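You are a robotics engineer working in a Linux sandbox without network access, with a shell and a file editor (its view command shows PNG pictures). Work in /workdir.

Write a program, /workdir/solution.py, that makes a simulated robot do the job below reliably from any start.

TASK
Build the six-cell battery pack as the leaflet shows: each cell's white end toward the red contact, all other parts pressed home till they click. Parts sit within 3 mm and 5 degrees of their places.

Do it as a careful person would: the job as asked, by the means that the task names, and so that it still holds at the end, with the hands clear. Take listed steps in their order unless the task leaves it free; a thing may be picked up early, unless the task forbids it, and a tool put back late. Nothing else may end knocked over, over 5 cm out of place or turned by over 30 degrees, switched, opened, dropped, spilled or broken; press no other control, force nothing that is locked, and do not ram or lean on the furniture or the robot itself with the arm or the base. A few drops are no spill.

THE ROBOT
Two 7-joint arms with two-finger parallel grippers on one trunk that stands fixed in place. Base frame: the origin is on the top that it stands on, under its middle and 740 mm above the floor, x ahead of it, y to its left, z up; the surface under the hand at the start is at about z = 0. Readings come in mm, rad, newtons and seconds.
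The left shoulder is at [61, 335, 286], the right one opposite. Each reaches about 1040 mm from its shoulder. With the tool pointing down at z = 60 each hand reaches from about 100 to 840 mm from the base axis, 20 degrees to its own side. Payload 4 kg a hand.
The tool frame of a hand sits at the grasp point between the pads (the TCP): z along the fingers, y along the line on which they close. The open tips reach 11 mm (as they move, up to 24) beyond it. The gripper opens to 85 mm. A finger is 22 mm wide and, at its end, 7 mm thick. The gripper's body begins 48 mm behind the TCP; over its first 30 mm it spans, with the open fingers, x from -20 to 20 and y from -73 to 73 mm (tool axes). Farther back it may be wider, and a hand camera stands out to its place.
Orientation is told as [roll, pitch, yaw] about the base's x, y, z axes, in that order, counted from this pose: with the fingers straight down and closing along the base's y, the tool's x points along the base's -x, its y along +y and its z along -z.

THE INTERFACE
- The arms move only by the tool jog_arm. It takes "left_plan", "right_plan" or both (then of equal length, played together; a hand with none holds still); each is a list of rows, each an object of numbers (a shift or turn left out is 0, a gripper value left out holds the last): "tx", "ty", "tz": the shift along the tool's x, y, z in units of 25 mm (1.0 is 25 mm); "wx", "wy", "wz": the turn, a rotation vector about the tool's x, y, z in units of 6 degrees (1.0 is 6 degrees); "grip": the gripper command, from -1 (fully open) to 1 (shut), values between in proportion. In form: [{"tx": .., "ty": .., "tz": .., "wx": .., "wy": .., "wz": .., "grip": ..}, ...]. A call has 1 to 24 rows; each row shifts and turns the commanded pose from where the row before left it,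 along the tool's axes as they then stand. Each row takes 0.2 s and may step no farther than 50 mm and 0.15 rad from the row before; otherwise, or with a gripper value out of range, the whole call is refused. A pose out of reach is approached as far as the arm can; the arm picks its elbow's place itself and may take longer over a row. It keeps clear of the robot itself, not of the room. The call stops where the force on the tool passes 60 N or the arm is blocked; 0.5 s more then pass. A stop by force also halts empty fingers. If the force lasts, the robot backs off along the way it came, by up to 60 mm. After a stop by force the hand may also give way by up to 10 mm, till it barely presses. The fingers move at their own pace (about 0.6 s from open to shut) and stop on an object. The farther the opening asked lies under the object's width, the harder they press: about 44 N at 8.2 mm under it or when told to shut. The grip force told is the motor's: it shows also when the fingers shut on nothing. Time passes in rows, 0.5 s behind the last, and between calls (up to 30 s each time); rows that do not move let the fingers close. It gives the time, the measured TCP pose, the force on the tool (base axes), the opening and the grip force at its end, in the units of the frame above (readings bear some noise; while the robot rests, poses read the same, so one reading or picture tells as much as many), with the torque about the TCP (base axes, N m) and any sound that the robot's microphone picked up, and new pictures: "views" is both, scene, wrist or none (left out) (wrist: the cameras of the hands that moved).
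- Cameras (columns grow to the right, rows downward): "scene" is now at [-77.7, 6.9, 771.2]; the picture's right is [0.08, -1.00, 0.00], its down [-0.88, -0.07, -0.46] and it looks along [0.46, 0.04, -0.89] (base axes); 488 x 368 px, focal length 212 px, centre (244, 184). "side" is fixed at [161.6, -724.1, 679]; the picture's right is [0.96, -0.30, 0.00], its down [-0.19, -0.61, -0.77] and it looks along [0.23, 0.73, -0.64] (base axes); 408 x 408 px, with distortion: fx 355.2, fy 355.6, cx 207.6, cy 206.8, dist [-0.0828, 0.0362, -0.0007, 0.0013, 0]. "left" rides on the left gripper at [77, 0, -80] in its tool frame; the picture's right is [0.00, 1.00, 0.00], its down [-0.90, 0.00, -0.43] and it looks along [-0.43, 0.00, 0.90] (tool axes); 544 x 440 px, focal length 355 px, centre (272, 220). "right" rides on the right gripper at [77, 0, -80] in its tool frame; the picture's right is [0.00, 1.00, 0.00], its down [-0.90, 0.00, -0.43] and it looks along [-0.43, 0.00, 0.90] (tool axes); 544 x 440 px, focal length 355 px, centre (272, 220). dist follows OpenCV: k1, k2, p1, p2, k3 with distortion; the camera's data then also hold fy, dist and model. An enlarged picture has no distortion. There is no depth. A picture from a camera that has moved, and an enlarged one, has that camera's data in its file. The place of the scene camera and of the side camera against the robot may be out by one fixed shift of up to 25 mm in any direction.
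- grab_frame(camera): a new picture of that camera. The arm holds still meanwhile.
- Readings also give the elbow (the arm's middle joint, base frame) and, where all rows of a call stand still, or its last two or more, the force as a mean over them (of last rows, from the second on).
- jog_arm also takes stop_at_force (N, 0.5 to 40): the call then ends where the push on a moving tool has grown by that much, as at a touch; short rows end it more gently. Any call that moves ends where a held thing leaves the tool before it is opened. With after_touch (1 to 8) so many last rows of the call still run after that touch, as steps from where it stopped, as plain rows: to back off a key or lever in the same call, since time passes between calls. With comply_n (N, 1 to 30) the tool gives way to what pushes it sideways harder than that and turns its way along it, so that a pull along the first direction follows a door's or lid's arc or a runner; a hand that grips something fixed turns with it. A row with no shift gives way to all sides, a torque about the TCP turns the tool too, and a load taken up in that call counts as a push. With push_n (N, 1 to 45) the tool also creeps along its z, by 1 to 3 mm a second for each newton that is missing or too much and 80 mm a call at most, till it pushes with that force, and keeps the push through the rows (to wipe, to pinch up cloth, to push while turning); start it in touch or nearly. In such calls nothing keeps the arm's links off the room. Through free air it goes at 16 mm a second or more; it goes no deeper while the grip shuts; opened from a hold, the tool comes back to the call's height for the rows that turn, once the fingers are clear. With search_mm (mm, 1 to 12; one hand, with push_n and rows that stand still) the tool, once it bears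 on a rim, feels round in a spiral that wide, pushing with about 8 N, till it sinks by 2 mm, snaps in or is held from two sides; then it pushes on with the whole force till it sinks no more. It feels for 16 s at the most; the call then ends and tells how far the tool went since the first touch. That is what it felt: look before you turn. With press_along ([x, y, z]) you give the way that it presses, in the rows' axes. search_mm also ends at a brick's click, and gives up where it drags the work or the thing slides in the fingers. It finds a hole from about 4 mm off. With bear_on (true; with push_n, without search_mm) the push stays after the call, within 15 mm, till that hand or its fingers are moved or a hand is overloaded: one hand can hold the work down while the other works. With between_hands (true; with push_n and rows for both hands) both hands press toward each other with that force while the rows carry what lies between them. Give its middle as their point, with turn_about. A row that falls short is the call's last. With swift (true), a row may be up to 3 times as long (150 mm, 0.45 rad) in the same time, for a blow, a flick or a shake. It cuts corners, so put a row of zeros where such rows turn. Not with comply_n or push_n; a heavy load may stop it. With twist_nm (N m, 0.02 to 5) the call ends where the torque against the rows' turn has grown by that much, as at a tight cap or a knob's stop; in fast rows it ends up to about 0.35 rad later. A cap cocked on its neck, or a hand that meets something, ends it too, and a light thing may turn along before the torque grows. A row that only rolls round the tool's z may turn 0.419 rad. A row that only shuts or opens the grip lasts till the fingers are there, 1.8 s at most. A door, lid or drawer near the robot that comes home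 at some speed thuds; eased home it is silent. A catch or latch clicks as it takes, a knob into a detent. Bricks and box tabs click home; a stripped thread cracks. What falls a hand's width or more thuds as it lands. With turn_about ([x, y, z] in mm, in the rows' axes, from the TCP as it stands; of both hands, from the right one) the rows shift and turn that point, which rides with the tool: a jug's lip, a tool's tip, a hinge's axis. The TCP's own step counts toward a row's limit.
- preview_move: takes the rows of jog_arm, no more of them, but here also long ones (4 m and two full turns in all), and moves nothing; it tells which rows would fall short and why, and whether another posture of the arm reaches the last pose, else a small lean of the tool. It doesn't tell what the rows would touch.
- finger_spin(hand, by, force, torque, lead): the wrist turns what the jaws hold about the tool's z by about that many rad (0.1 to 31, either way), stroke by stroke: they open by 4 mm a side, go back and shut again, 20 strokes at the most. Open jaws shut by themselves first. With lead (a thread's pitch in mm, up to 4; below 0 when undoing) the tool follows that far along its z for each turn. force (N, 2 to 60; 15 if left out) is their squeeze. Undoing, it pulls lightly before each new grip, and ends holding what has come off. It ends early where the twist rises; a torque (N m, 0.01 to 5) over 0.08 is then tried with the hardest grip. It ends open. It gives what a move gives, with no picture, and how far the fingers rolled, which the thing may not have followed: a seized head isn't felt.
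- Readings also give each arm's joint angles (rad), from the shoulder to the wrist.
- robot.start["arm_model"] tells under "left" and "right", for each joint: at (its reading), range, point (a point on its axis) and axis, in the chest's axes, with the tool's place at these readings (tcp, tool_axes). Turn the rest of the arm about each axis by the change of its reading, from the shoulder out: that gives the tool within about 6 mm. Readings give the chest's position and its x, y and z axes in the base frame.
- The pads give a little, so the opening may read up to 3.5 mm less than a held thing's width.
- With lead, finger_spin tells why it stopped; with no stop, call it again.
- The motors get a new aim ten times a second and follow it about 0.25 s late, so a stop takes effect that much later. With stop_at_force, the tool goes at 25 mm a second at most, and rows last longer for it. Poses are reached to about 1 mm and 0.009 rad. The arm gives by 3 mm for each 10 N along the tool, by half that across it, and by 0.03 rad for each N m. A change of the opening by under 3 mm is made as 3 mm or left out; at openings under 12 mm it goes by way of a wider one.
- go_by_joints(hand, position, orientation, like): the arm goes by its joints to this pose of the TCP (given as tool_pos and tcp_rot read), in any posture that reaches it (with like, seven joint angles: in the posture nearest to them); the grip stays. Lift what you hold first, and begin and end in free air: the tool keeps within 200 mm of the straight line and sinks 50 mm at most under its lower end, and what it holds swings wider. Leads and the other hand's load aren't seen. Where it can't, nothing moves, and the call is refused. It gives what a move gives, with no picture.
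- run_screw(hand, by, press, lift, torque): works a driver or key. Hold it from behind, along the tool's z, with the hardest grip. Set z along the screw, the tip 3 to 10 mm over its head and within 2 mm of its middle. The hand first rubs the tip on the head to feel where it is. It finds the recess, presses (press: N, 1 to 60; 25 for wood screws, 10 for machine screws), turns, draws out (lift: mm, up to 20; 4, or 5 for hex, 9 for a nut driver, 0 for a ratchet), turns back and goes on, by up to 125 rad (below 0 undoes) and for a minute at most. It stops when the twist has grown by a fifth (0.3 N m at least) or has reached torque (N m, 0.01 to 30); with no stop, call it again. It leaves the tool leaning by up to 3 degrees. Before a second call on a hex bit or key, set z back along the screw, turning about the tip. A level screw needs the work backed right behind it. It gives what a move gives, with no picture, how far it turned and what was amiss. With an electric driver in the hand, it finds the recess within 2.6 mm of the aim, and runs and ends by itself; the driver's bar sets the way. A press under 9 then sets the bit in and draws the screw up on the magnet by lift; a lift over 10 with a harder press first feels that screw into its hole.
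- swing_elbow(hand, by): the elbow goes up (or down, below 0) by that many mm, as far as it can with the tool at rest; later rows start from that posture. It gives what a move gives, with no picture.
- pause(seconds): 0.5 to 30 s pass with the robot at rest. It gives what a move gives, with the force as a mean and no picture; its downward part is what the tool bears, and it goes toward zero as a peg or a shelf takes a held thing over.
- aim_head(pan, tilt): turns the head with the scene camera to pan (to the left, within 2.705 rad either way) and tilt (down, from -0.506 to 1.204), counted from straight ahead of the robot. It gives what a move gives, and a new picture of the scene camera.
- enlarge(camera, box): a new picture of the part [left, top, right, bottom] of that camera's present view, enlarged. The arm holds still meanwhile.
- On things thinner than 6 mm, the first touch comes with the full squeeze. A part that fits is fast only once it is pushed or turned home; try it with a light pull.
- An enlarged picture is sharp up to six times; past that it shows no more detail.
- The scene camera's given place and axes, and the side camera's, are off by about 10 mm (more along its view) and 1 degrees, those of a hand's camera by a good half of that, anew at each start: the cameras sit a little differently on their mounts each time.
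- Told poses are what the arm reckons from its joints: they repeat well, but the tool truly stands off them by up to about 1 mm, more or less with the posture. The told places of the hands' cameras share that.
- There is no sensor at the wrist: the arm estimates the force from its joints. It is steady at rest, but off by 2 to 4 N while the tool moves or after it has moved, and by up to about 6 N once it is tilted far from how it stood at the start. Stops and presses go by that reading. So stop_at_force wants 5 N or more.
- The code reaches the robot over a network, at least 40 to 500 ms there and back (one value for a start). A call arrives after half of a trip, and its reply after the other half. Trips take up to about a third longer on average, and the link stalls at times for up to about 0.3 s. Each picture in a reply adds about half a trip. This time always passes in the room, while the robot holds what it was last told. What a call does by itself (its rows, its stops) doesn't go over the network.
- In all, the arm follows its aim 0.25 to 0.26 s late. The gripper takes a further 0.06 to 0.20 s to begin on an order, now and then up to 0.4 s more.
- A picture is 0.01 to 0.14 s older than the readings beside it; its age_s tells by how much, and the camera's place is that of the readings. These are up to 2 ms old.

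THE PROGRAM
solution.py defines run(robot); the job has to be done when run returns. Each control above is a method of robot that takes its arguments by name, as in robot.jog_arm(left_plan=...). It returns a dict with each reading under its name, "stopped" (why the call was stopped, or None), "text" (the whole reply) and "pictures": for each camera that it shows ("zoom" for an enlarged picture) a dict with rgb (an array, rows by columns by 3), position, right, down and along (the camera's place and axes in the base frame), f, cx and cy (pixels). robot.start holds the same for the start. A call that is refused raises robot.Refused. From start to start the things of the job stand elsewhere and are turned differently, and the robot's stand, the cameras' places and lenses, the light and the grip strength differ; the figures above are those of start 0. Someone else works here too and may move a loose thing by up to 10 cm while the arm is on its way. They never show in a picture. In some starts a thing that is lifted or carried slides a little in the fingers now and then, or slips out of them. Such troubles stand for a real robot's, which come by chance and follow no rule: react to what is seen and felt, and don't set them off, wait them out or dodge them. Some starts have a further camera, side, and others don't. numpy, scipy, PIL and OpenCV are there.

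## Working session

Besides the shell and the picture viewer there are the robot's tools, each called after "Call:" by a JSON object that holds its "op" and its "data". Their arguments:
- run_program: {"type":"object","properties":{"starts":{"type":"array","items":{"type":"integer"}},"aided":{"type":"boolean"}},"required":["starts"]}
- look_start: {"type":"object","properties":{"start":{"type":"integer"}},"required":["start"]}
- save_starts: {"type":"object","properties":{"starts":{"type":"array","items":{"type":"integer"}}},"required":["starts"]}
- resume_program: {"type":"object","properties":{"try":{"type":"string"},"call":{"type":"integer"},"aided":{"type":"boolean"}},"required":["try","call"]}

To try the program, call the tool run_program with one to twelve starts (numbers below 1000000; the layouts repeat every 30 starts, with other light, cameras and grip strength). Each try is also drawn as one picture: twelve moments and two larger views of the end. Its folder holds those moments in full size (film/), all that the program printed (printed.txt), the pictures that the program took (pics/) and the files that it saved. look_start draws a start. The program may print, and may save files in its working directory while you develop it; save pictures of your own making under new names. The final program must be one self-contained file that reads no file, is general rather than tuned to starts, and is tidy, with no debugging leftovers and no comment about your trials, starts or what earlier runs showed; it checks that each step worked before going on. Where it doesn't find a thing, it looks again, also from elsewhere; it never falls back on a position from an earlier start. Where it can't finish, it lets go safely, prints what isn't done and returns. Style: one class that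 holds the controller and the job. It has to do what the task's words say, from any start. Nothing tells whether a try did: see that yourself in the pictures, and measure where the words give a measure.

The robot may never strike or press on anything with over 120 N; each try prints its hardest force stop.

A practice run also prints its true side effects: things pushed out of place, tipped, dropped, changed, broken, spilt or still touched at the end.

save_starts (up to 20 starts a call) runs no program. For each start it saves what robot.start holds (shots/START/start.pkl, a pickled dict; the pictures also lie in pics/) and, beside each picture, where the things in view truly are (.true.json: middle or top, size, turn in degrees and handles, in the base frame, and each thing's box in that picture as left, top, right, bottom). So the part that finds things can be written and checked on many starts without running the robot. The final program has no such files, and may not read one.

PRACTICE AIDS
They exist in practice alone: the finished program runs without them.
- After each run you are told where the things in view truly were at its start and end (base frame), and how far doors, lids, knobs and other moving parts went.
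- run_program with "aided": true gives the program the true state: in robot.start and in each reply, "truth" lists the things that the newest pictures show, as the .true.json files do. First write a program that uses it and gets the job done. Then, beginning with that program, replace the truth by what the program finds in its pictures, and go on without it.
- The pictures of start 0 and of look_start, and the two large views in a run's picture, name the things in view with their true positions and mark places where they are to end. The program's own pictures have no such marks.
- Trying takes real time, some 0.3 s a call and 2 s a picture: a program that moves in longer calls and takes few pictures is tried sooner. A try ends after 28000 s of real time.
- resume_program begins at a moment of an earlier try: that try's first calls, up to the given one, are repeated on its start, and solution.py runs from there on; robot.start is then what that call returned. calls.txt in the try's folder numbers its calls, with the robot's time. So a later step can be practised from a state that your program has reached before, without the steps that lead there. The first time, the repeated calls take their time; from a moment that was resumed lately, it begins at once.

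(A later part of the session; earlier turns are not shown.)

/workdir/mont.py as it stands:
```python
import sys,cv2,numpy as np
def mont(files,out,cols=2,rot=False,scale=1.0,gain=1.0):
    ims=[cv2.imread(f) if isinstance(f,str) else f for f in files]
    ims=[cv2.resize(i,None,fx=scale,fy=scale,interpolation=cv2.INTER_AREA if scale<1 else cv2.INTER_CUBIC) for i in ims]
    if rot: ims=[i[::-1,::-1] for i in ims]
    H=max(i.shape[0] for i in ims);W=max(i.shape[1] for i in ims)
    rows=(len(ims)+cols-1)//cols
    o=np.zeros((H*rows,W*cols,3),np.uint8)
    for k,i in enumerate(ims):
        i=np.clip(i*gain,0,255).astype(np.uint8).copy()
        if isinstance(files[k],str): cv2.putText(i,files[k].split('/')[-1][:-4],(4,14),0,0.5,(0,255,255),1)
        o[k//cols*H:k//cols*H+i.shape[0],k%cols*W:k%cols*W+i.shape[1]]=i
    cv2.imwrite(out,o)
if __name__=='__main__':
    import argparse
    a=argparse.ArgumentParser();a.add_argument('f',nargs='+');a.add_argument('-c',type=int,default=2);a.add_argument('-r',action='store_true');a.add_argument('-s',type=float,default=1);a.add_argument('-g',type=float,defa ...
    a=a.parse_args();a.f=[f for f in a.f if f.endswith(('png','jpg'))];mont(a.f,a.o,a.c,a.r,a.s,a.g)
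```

View /workdir/v/a.png

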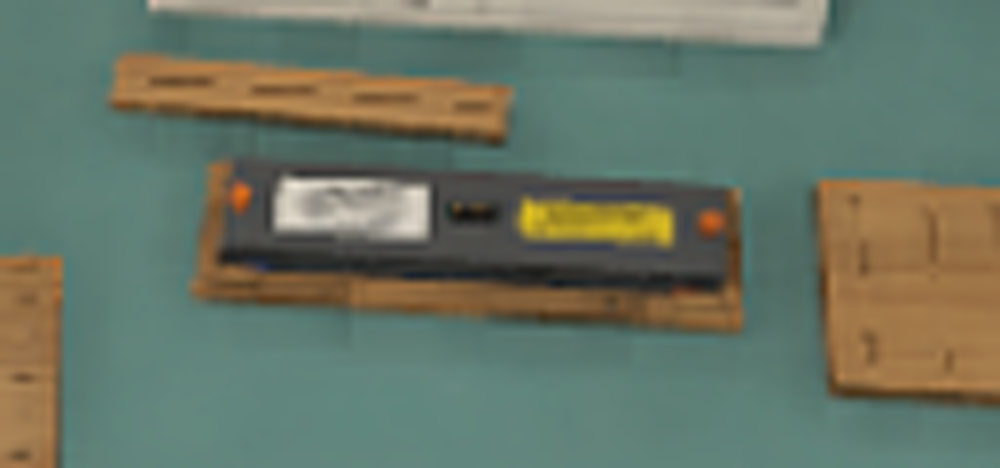

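Call:
{"op": "run_program", "data": {"starts": [84,85,86,88,89,90,91,92]}}

```text
start 84: the program ran to its end; ended at 1863 s after 838 calls; force stops 0; side effects: none; picture: runs/037_start84/film.png
truly, at the start (base frame, mm): lithium cell middle [322.0, 410.0, 17.0], turned -77.0 degrees; lithium cell middle [369.0, 421.0, 17.0], turned 103.0 degrees; lithium cell middle [415.0, 432.0, 17.0], turned -77.0 degrees; lithium cell middle [343.0, 320.0, 17.0], turned 103.0 degrees; lithium cell middle [390.0, 331.0, 17.0], turned 103.0 degrees; lithium cell middle [437.0, 342.0, 17.0], turned -77.0 degrees; blue contact bridge middle [142.0, -288.0, 3.0], turned -168.0 degrees; red contact bridge middle [539.0, -186.0, 3.0], turned -132.0 degrees; white contact bridge middle [242.0, -89.0, 3.0], turned -62.0 degrees; white contact bridge middle [486.0, -50.0, 8.0], turned -7.0 degrees; protection board middle [471.0, 33.0, 21.0], turned -98.0 degrees; yellow fuse middle [303.0, -103.0, 3.0], turned -84.0 degrees; white thermal switch middle [226.0, -204.0, 3.0], turned -174.0 degrees; battery lid middle [207.0, 116.0, 7.0], turned -98.0 degrees; locking pin middle [461.0, -245.0, 7.0], turned -21.0 degrees; locking pin middle [201.0, -134.0, 7.0], turned 9.0 degrees
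truly, at the end (base frame, mm): lithium cell middle [353.0, -7.0, 22.0], turned -89.0 degrees; lithium cell middle [353.0, 137.0, 22.0], turned -90.0 degrees; lithium cell middle [353.0, 65.0, 22.0], turned -90.0 degrees; lithium cell middle [387.0, 64.0, 22.0], turned -90.0 degrees; lithium cell middle [388.0, -8.0, 22.0], turned -89.0 degrees; lithium cell middle [387.0, 137.0, 22.0], turned -90.0 degrees; blue contact bridge middle [370.0, 172.0, 23.0], turned -90.0 degrees; red contact bridge middle [370.0, -44.0, 23.0], turned -90.0 degrees; white contact bridge middle [370.0, 28.0, 23.0], turned -90.0 degrees; white contact bridge middle [370.0, 100.0, 23.0], turned 90.0 degrees; protection board middle [370.0, 64.0, 31.0], turned -90.0 degrees; yellow fuse middle [370.0, -55.0, 23.0], turned 90.0 degrees; white thermal switch middle [370.0, 184.0, 23.0], turned -90.0 degrees; battery lid middle [370.0, 64.0, 29.0], turned -90.0 degrees; locking pin middle [370.0, -67.0, 34.0], turned -67.0 degrees; locking pin middle [370.0, 196.0, 34.0], turned -146.0 degrees
red bridge: in place
blue bridge: in place
white bridge: in place
white bridge: it is not where it was
white bridge: in place
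cell: in place
cell: in place
cell: in place
cell: in place
cell: in place
cell: in place
board: in place
thermal switch: in place
yellow fuse: in place
lid: in place
pin: in place
pin: in place
The pack is built.

start 85: the program ran to its end; ended at 1644 s after 864 calls; force stops 0; side effects: none; picture: runs/037_start85/film.png
truly, at the start (base frame, mm): lithium cell middle [216.0, 345.0, 17.0], turned -73.0 degrees; lithium cell middle [262.0, 359.0, 17.0], turned 107.0 degrees; lithium cell middle [308.0, 373.0, 17.0], turned -73.0 degrees; lithium cell middle [243.0, 257.0, 17.0], turned 107.0 degrees; lithium cell middle [289.0, 271.0, 17.0], turned 107.0 degrees; lithium cell middle [335.0, 285.0, 17.0], turned -73.0 degrees; blue contact bridge middle [329.0, -62.0, 3.0], turned -40.0 degrees; red contact bridge middle [545.0, -176.0, 3.0], turned -84.0 degrees; white contact bridge middle [639.0, -188.0, 3.0], turned -121.0 degrees; white contact bridge middle [565.0, -265.0, 3.0], turned 1.0 degrees; protection board middle [522.0, 160.0, 21.0], turned -85.0 degrees; yellow fuse middle [303.0, -279.0, 3.0], turned 12.0 degrees; white thermal switch middle [496.0, -96.0, 3.0], turned 64.0 degrees; battery lid middle [210.0, -38.0, 7.0], turned -72.0 degrees; locking pin middle [540.0, -57.0, 7.0], turned 133.0 degrees; locking pin middle [298.0, -211.0, 7.0], turned 172.0 degrees
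truly, at the end (base frame, mm): lithium cell middle [403.0, 136.0, 22.0], turned -90.0 degrees; lithium cell middle [403.0, 65.0, 22.0], turned -91.0 degrees; lithium cell middle [402.0, -8.0, 22.0], turned -90.0 degrees; lithium cell middle [438.0, 137.0, 22.0], turned -90.0 degrees; lithium cell middle [438.0, 66.0, 22.0], turned -90.0 degrees; lithium cell middle [437.0, -7.0, 22.0], turned -90.0 degrees; blue contact bridge middle [420.0, 173.0, 23.0], turned -90.0 degrees; red contact bridge middle [420.0, -43.0, 23.0], turned 90.0 degrees; white contact bridge middle [420.0, 101.0, 23.0], turned 90.0 degrees; white contact bridge middle [420.0, 29.0, 23.0], turned 90.0 degrees; protection board middle [420.0, 65.0, 31.0], turned -90.0 degrees; yellow fuse middle [420.0, -55.0, 23.0], turned 90.0 degrees; white thermal switch middle [420.0, 184.0, 23.0], turned -90.0 degrees; battery lid middle [420.0, 65.0, 29.0], turned -90.0 degrees; locking pin middle [420.0, 196.0, 34.0], turned -18.0 degrees; locking pin middle [419.0, -66.0, 34.0], turned 163.0 degrees
red bridge: in place
blue bridge: in place
white bridge: it slipped out of the fingers
white bridge: in place
white bridge: in place
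cell: in place
cell: in place
cell: in place
cell: in place
cell: in place
cell: in place
board: in place
thermal switch: in place
yellow fuse: in place
lid: in place
pin: in place
pin: it slipped out of the fingers
pin: in place
The pack is built.

start 86: the program ran to its end; ended at 1787 s after 897 calls; force stops 0; side effects: none; picture: runs/037_start86/film.png
truly, at the start (base frame, mm): lithium cell middle [221.0, 366.0, 17.0], turned -106.0 degrees; lithium cell middle [267.0, 353.0, 17.0], turned 74.0 degrees; lithium cell middle [313.0, 340.0, 17.0], turned -106.0 degrees; lithium cell middle [196.0, 277.0, 17.0], turned 74.0 degrees; lithium cell middle [242.0, 265.0, 17.0], turned 74.0 degrees; lithium cell middle [289.0, 252.0, 17.0], turned -106.0 degrees; blue contact bridge middle [173.0, -154.0, 3.0], turned 66.0 degrees; red contact bridge middle [214.0, -217.0, 3.0], turned -35.0 degrees; white contact bridge middle [147.0, -14.0, 3.0], turned 10.0 degrees; white contact bridge middle [513.0, -320.0, 3.0], turned 134.0 degrees; protection board middle [450.0, 296.0, 4.0], turned 75.0 degrees; yellow fuse middle [219.0, -337.0, 3.0], turned 121.0 degrees; white thermal switch middle [460.0, -221.0, 3.0], turned -108.0 degrees; battery lid middle [259.0, -5.0, 7.0], turned -87.0 degrees; locking pin middle [487.0, -139.0, 7.0], turned -20.0 degrees; backup drive middle [430.0, -490.0, 56.0], turned -90.0 degrees
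truly, at the end (base frame, mm): lithium cell middle [353.0, 87.0, 22.0], turned -90.0 degrees; lithium cell middle [353.0, 15.0, 22.0], turned -90.0 degrees; lithium cell middle [387.0, 15.0, 22.0], turned -90.0 degrees; lithium cell middle [388.0, 87.0, 22.0], turned -90.0 degrees; lithium cell middle [353.0, -57.0, 22.0], turned -90.0 degrees; lithium cell middle [387.0, -57.0, 22.0], turned -90.0 degrees; blue contact bridge middle [371.0, 123.0, 23.0], turned -90.0 degrees; red contact bridge middle [370.0, -93.0, 23.0], turned 90.0 degrees; white contact bridge middle [370.0, 51.0, 23.0], turned 90.0 degrees; white contact bridge middle [370.0, -21.0, 23.0], turned -90.0 degrees; protection board middle [370.0, 15.0, 31.0], turned -90.0 degrees; yellow fuse middle [370.0, -104.0, 23.0], turned 90.0 degrees; white thermal switch middle [371.0, 135.0, 23.0], turned 90.0 degrees; battery lid middle [370.0, 15.0, 29.0], turned -90.0 degrees; locking pin middle [370.0, -116.0, 34.0], turned -29.0 degrees; locking pin middle [371.0, 146.0, 34.0], turned 135.0 degrees
red bridge: in place
blue bridge: in place
white bridge: in place
white bridge: in place
cell: in place
cell: in place
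cell: in place
cell: in place
cell: in place
cell: in place
board: it did not go home
board: in place
thermal switch: in place
yellow fuse: in place
lid: in place
pin: in place
pin: in place
The pack is built.

start 88: the program ran to its end; ended at 1661 s after 847 calls; force stops 0; side effects: none; picture: runs/037_start88/film.png
truly, at the start (base frame, mm): lithium cell middle [372.0, 283.0, 17.0], turned -64.0 degrees; lithium cell middle [415.0, 304.0, 17.0], turned 116.0 degrees; lithium cell middle [459.0, 325.0, 17.0], turned -64.0 degrees; lithium cell middle [413.0, 200.0, 17.0], turned 116.0 degrees; lithium cell middle [456.0, 221.0, 17.0], turned 116.0 degrees; lithium cell middle [499.0, 242.0, 17.0], turned -64.0 degrees; blue contact bridge middle [183.0, -337.0, 3.0], turned 169.0 degrees; red contact bridge middle [516.0, -215.0, 3.0], turned 3.0 degrees; white contact bridge middle [279.0, -209.0, 3.0], turned -83.0 degrees; white contact bridge middle [559.0, -298.0, 3.0], turned -23.0 degrees; protection board middle [518.0, -22.0, 21.0], turned -87.0 degrees; yellow fuse middle [382.0, -427.0, 3.0], turned 110.0 degrees; white thermal switch middle [501.0, -285.0, 3.0], turned -69.0 degrees; battery lid middle [235.0, -37.0, 7.0], turned 79.0 degrees; locking pin middle [624.0, -358.0, 7.0], turned 145.0 degrees; locking pin middle [256.0, -382.0, 7.0], turned 146.0 degrees
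truly, at the end (base frame, mm): lithium cell middle [438.0, -108.0, 22.0], turned -91.0 degrees; lithium cell middle [438.0, -36.0, 22.0], turned -90.0 degrees; lithium cell middle [438.0, 35.0, 22.0], turned -90.0 degrees; lithium cell middle [403.0, -35.0, 22.0], turned -90.0 degrees; lithium cell middle [404.0, 37.0, 22.0], turned -90.0 degrees; lithium cell middle [403.0, -108.0, 22.0], turned -90.0 degrees; blue contact bridge middle [421.0, 72.0, 23.0], turned -90.0 degrees; red contact bridge middle [420.0, -144.0, 23.0], turned -90.0 degrees; white contact bridge middle [420.0, -72.0, 23.0], turned 90.0 degrees; white contact bridge middle [420.0, 0.0, 23.0], turned 89.0 degrees; protection board middle [420.0, -36.0, 31.0], turned -90.0 degrees; yellow fuse middle [420.0, -155.0, 23.0], turned -91.0 degrees; white thermal switch middle [421.0, 84.0, 23.0], turned -90.0 degrees; battery lid middle [420.0, -36.0, 29.0], turned -90.0 degrees; locking pin middle [420.0, -167.0, 34.0], turned 166.0 degrees; locking pin middle [421.0, 95.0, 34.0], turned 134.0 degrees
red bridge: in place
blue bridge: it found no way there; nothing moved
blue bridge: it found no way there; nothing moved
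blue bridge: in place
white bridge: in place
white bridge: in place
cell: in place
cell: in place
cell: in place
cell: in place
cell: in place
cell: in place
board: in place
thermal switch: in place
yellow fuse: in place
lid: in place
pin: in place
pin: in place
The pack is built.

start 89: the program ran to its end; ended at 1575 s after 844 calls; force stops 0; side effects: none; picture: runs/037_start89/film.png
truly, at the start (base frame, mm): lithium cell middle [374.0, 336.0, 17.0], turned -94.0 degrees; lithium cell middle [422.0, 333.0, 17.0], turned 86.0 degrees; lithium cell middle [470.0, 329.0, 17.0], turned -94.0 degrees; lithium cell middle [367.0, 245.0, 17.0], turned 86.0 degrees; lithium cell middle [415.0, 241.0, 17.0], turned 86.0 degrees; lithium cell middle [463.0, 237.0, 17.0], turned -94.0 degrees; blue contact bridge middle [285.0, -380.0, 3.0], turned 97.0 degrees; red contact bridge middle [291.0, -41.0, 3.0], turned 103.0 degrees; white contact bridge middle [322.0, -190.0, 3.0], turned 28.0 degrees; white contact bridge middle [514.0, -346.0, 3.0], turned -148.0 degrees; protection board middle [535.0, 19.0, 9.0], turned 87.0 degrees; yellow fuse middle [303.0, 83.0, 3.0], turned -67.0 degrees; white thermal switch middle [285.0, -296.0, 3.0], turned 53.0 degrees; battery lid middle [196.0, -176.0, 7.0], turned 83.0 degrees; locking pin middle [573.0, -302.0, 7.0], turned 141.0 degrees; locking pin middle [432.0, -423.0, 7.0], turned 92.0 degrees
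truly, at the end (base frame, mm): lithium cell middle [402.0, -107.0, 22.0], turned -90.0 degrees; lithium cell middle [403.0, 37.0, 22.0], turned -90.0 degrees; lithium cell middle [402.0, -35.0, 22.0], turned -90.0 degrees; lithium cell middle [437.0, -107.0, 22.0], turned -90.0 degrees; lithium cell middle [438.0, -35.0, 22.0], turned -90.0 degrees; lithium cell middle [437.0, 37.0, 22.0], turned -90.0 degrees; blue contact bridge middle [420.0, 73.0, 23.0], turned -90.0 degrees; red contact bridge middle [420.0, -143.0, 23.0], turned 90.0 degrees; white contact bridge middle [420.0, -71.0, 23.0], turned 90.0 degrees; white contact bridge middle [420.0, 1.0, 23.0], turned -90.0 degrees; protection board middle [420.0, -35.0, 31.0], turned -90.0 degrees; yellow fuse middle [419.0, -154.0, 23.0], turned -90.0 degrees; white thermal switch middle [420.0, 85.0, 23.0], turned -90.0 degrees; battery lid middle [420.0, -35.0, 29.0], turned -90.0 degrees; locking pin middle [419.0, -166.0, 34.0], turned -72.0 degrees; locking pin middle [420.0, 96.0, 34.0], turned 82.0 degrees
red bridge: in place
blue bridge: in place
white bridge: in place
white bridge: in place
cell: in place
cell: in place
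cell: in place
cell: in place
cell: in place
cell: in place
board: in place
thermal switch: in place
yellow fuse: in place
lid: in place
pin: in place
pin: in place
The pack is built.

start 90: the program ran to its end; ended at 1456 s after 792 calls; force stops 0; side effects: none; picture: runs/037_start90/film.png
truly, at the start (base frame, mm): lithium cell middle [288.0, 392.0, 17.0], turned -100.0 degrees; lithium cell middle [336.0, 383.0, 17.0], turned 80.0 degrees; lithium cell middle [383.0, 375.0, 17.0], turned -100.0 degrees; lithium cell middle [272.0, 301.0, 17.0], turned 80.0 degrees; lithium cell middle [319.0, 293.0, 17.0], turned 80.0 degrees; lithium cell middle [366.0, 284.0, 17.0], turned -100.0 degrees; blue contact bridge middle [566.0, -324.0, 3.0], turned -169.0 degrees; red contact bridge middle [582.0, -256.0, 3.0], turned 129.0 degrees; white contact bridge middle [210.0, -235.0, 3.0], turned 169.0 degrees; white contact bridge middle [286.0, -267.0, 3.0], turned 91.0 degrees; protection board middle [556.0, 43.0, 4.0], turned -90.0 degrees; yellow fuse middle [190.0, 93.0, 3.0], turned -97.0 degrees; white thermal switch middle [294.0, -321.0, 3.0], turned -170.0 degrees; battery lid middle [314.0, 4.0, 7.0], turned -87.0 degrees; locking pin middle [513.0, -196.0, 7.0], turned 152.0 degrees; locking pin middle [270.0, -225.0, 7.0], turned 125.0 degrees
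truly, at the end (base frame, mm): lithium cell middle [403.0, 87.0, 22.0], turned -90.0 degrees; lithium cell middle [403.0, 14.0, 22.0], turned -90.0 degrees; lithium cell middle [403.0, -58.0, 22.0], turned -90.0 degrees; lithium cell middle [437.0, 87.0, 22.0], turned -90.0 degrees; lithium cell middle [438.0, 15.0, 22.0], turned -90.0 degrees; lithium cell middle [437.0, -58.0, 22.0], turned -90.0 degrees; blue contact bridge middle [420.0, 122.0, 23.0], turned 91.0 degrees; red contact bridge middle [420.0, -94.0, 23.0], turned -90.0 degrees; white contact bridge middle [420.0, 50.0, 23.0], turned -89.0 degrees; white contact bridge middle [420.0, -22.0, 23.0], turned 91.0 degrees; protection board middle [420.0, 14.0, 31.0], turned -90.0 degrees; yellow fuse middle [420.0, -105.0, 23.0], turned -90.0 degrees; white thermal switch middle [420.0, 134.0, 23.0], turned -90.0 degrees; battery lid middle [420.0, 14.0, 29.0], turned -90.0 degrees; locking pin middle [420.0, -117.0, 34.0], turned -117.0 degrees; locking pin middle [419.0, 145.0, 34.0], turned -115.0 degrees
red bridge: in place
blue bridge: in place
white bridge: in place
white bridge: in place
cell: in place
cell: in place
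cell: in place
cell: in place
cell: in place
cell: in place
board: in place
thermal switch: in place
yellow fuse: in place
lid: in place
pin: in place
pin: in place
The pack is built.

start 91: the program ran to its end; ended at 1555 s after 861 calls; force stops 0; side effects: none; picture: runs/037_start91/film.png
truly, at the start (base frame, mm): lithium cell middle [289.0, 339.0, 17.0], turned -107.0 degrees; lithium cell middle [335.0, 326.0, 17.0], turned 73.0 degrees; lithium cell middle [381.0, 312.0, 17.0], turned -107.0 degrees; lithium cell middle [263.0, 251.0, 17.0], turned 73.0 degrees; lithium cell middle [309.0, 237.0, 17.0], turned 73.0 degrees; lithium cell middle [355.0, 224.0, 17.0], turned -107.0 degrees; blue contact bridge middle [234.0, -267.0, 3.0], turned -86.0 degrees; red contact bridge middle [533.0, -277.0, 3.0], turned -42.0 degrees; white contact bridge middle [354.0, 5.0, 3.0], turned 18.0 degrees; white contact bridge middle [518.0, -164.0, 3.0], turned -99.0 degrees; protection board middle [516.0, -14.0, 21.0], turned -85.0 degrees; yellow fuse middle [288.0, -357.0, 3.0], turned -94.0 degrees; white thermal switch middle [236.0, -429.0, 3.0], turned -53.0 degrees; battery lid middle [203.0, -58.0, 7.0], turned -88.0 degrees; locking pin middle [326.0, -412.0, 7.0], turned -116.0 degrees; locking pin middle [294.0, -297.0, 7.0], turned -94.0 degrees
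truly, at the end (base frame, mm): lithium cell middle [403.0, -107.0, 22.0], turned -90.0 degrees; lithium cell middle [402.0, -36.0, 22.0], turned -90.0 degrees; lithium cell middle [437.0, -36.0, 22.0], turned -90.0 degrees; lithium cell middle [402.0, 36.0, 22.0], turned -90.0 degrees; lithium cell middle [437.0, 37.0, 22.0], turned -90.0 degrees; lithium cell middle [438.0, -107.0, 22.0], turned -90.0 degrees; blue contact bridge middle [420.0, 72.0, 23.0], turned -90.0 degrees; red contact bridge middle [420.0, -144.0, 23.0], turned -90.0 degrees; white contact bridge middle [420.0, -72.0, 23.0], turned 90.0 degrees; white contact bridge middle [420.0, 0.0, 23.0], turned -90.0 degrees; protection board middle [420.0, -36.0, 31.0], turned 90.0 degrees; yellow fuse middle [420.0, -155.0, 23.0], turned 90.0 degrees; white thermal switch middle [420.0, 84.0, 23.0], turned -90.0 degrees; battery lid middle [420.0, -36.0, 29.0], turned -90.0 degrees; locking pin middle [419.0, 95.0, 34.0], turned -88.0 degrees; locking pin middle [420.0, -167.0, 34.0], turned -26.0 degrees
red bridge: in place
blue bridge: in place
white bridge: in place
white bridge: in place
cell: in place
cell: in place
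cell: in place
cell: in place
cell: in place
cell: in place
board: in place
thermal switch: in place
yellow fuse: in place
lid: in place
pin: in place
pin: in place
The pack is built.

start 92: the program ran to its end; ended at 1499 s after 842 calls; force stops 0; side effects: none; picture: runs/037_start92/film.png
truly, at the start (base frame, mm): lithium cell middle [321.0, 432.0, 17.0], turned -109.0 degrees; lithium cell middle [367.0, 417.0, 17.0], turned 71.0 degrees; lithium cell middle [412.0, 401.0, 17.0], turned -109.0 degrees; lithium cell middle [292.0, 345.0, 17.0], turned 71.0 degrees; lithium cell middle [337.0, 330.0, 17.0], turned 71.0 degrees; lithium cell middle [382.0, 314.0, 17.0], turned -109.0 degrees; blue contact bridge middle [198.0, -64.0, 3.0], turned -3.0 degrees; red contact bridge middle [323.0, 86.0, 3.0], turned -147.0 degrees; white contact bridge middle [222.0, -2.0, 3.0], turned 95.0 degrees; white contact bridge middle [292.0, -57.0, 3.0], turned 42.0 degrees; protection board middle [517.0, 72.0, 21.0], turned -88.0 degrees; yellow fuse middle [531.0, -72.0, 3.0], turned 173.0 degrees; white thermal switch middle [267.0, -255.0, 3.0], turned 85.0 degrees; battery lid middle [216.0, 101.0, 7.0], turned -141.0 degrees; locking pin middle [224.0, -209.0, 7.0], turned 21.0 degrees; locking pin middle [364.0, -350.0, 7.0], turned -18.0 degrees
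truly, at the end (base frame, mm): lithium cell middle [403.0, 65.0, 22.0], turned -90.0 degrees; lithium cell middle [403.0, 136.0, 22.0], turned -90.0 degrees; lithium cell middle [438.0, -8.0, 22.0], turned -90.0 degrees; lithium cell middle [437.0, 137.0, 22.0], turned -89.0 degrees; lithium cell middle [403.0, -7.0, 22.0], turned -90.0 degrees; lithium cell middle [437.0, 65.0, 22.0], turned -90.0 degrees; blue contact bridge middle [420.0, 173.0, 23.0], turned -90.0 degrees; red contact bridge middle [420.0, -43.0, 23.0], turned -90.0 degrees; white contact bridge middle [420.0, 101.0, 23.0], turned 90.0 degrees; white contact bridge middle [420.0, 29.0, 23.0], turned -90.0 degrees; protection board middle [420.0, 65.0, 31.0], turned 90.0 degrees; yellow fuse middle [421.0, -54.0, 23.0], turned 90.0 degrees; white thermal switch middle [420.0, 185.0, 23.0], turned -90.0 degrees; battery lid middle [420.0, 65.0, 29.0], turned -90.0 degrees; locking pin middle [421.0, -66.0, 34.0], turned 132.0 degrees; locking pin middle [420.0, 196.0, 34.0], turned 106.0 degrees
red bridge: in place
blue bridge: in place
white bridge: in place
white bridge: in place
cell: in place
cell: in place
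cell: in place
cell: in place
cell: in place
cell: in place
board: in place
thermal switch: in place
yellow fuse: in place
lid: in place
pin: in place
pin: in place
The pack is built.
```

```bash
cd /workdir && md5sum solution.py runs/036_start76/solution.py runs/037_start92/solution.py && grep -nE "open\(|pickle|imread|imwrite|truth|LAST|VERBOSE" solution.py; for d in runs/036_* runs/037_*; do grep -vE "in place|pack is built" $d/printed.txt | sed "s#^#${d#runs/}: #"; done; P=runs/037_start86/pics; python mont.py $(ls $P/*zoom.png | awk -F/ '{n=$NF+0} n>=585 && n<=720') -c 6 -s 0.36 -o v/a.png
```

```text
5c71b4b56b415d44299838c6ca124181  solution.py
5c71b4b56b415d44299838c6ca124181  runs/036_start76/solution.py
5c71b4b56b415d44299838c6ca124181  runs/037_start92/solution.py
036_start78: cell: it slipped out of the fingers
036_start79: pin: it slipped out of the fingers
036_start83: cell: it slipped out of the fingers
036_start83: pin: it found no way there; nothing moved
036_start83: pin: it slipped out of the fingers
037_start84: white bridge: it is not where it was
037_start85: white bridge: it slipped out of the fingers
037_start85: pin: it slipped out of the fingers
037_start86: board: it did not go home
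037_start88: blue bridge: it found no way there; nothing moved
037_start88: blue bridge: it found no way there; nothing moved
```

View /workdir/v/a.png

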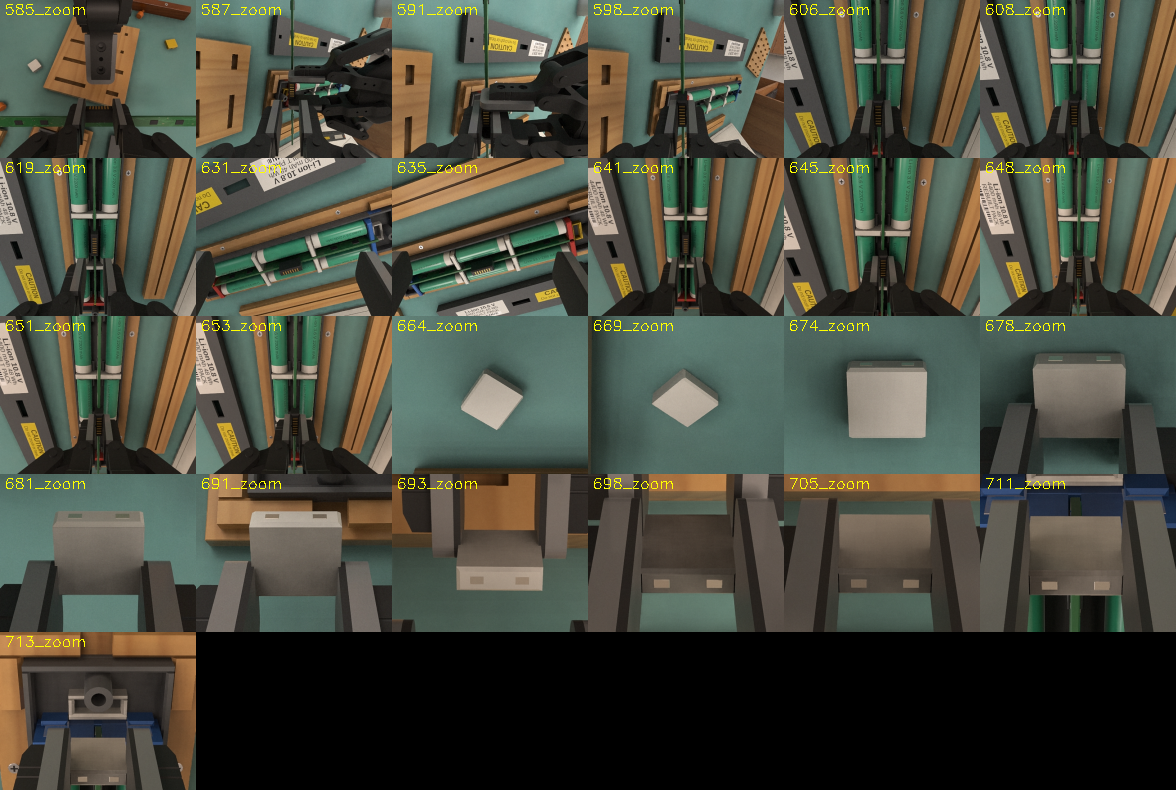

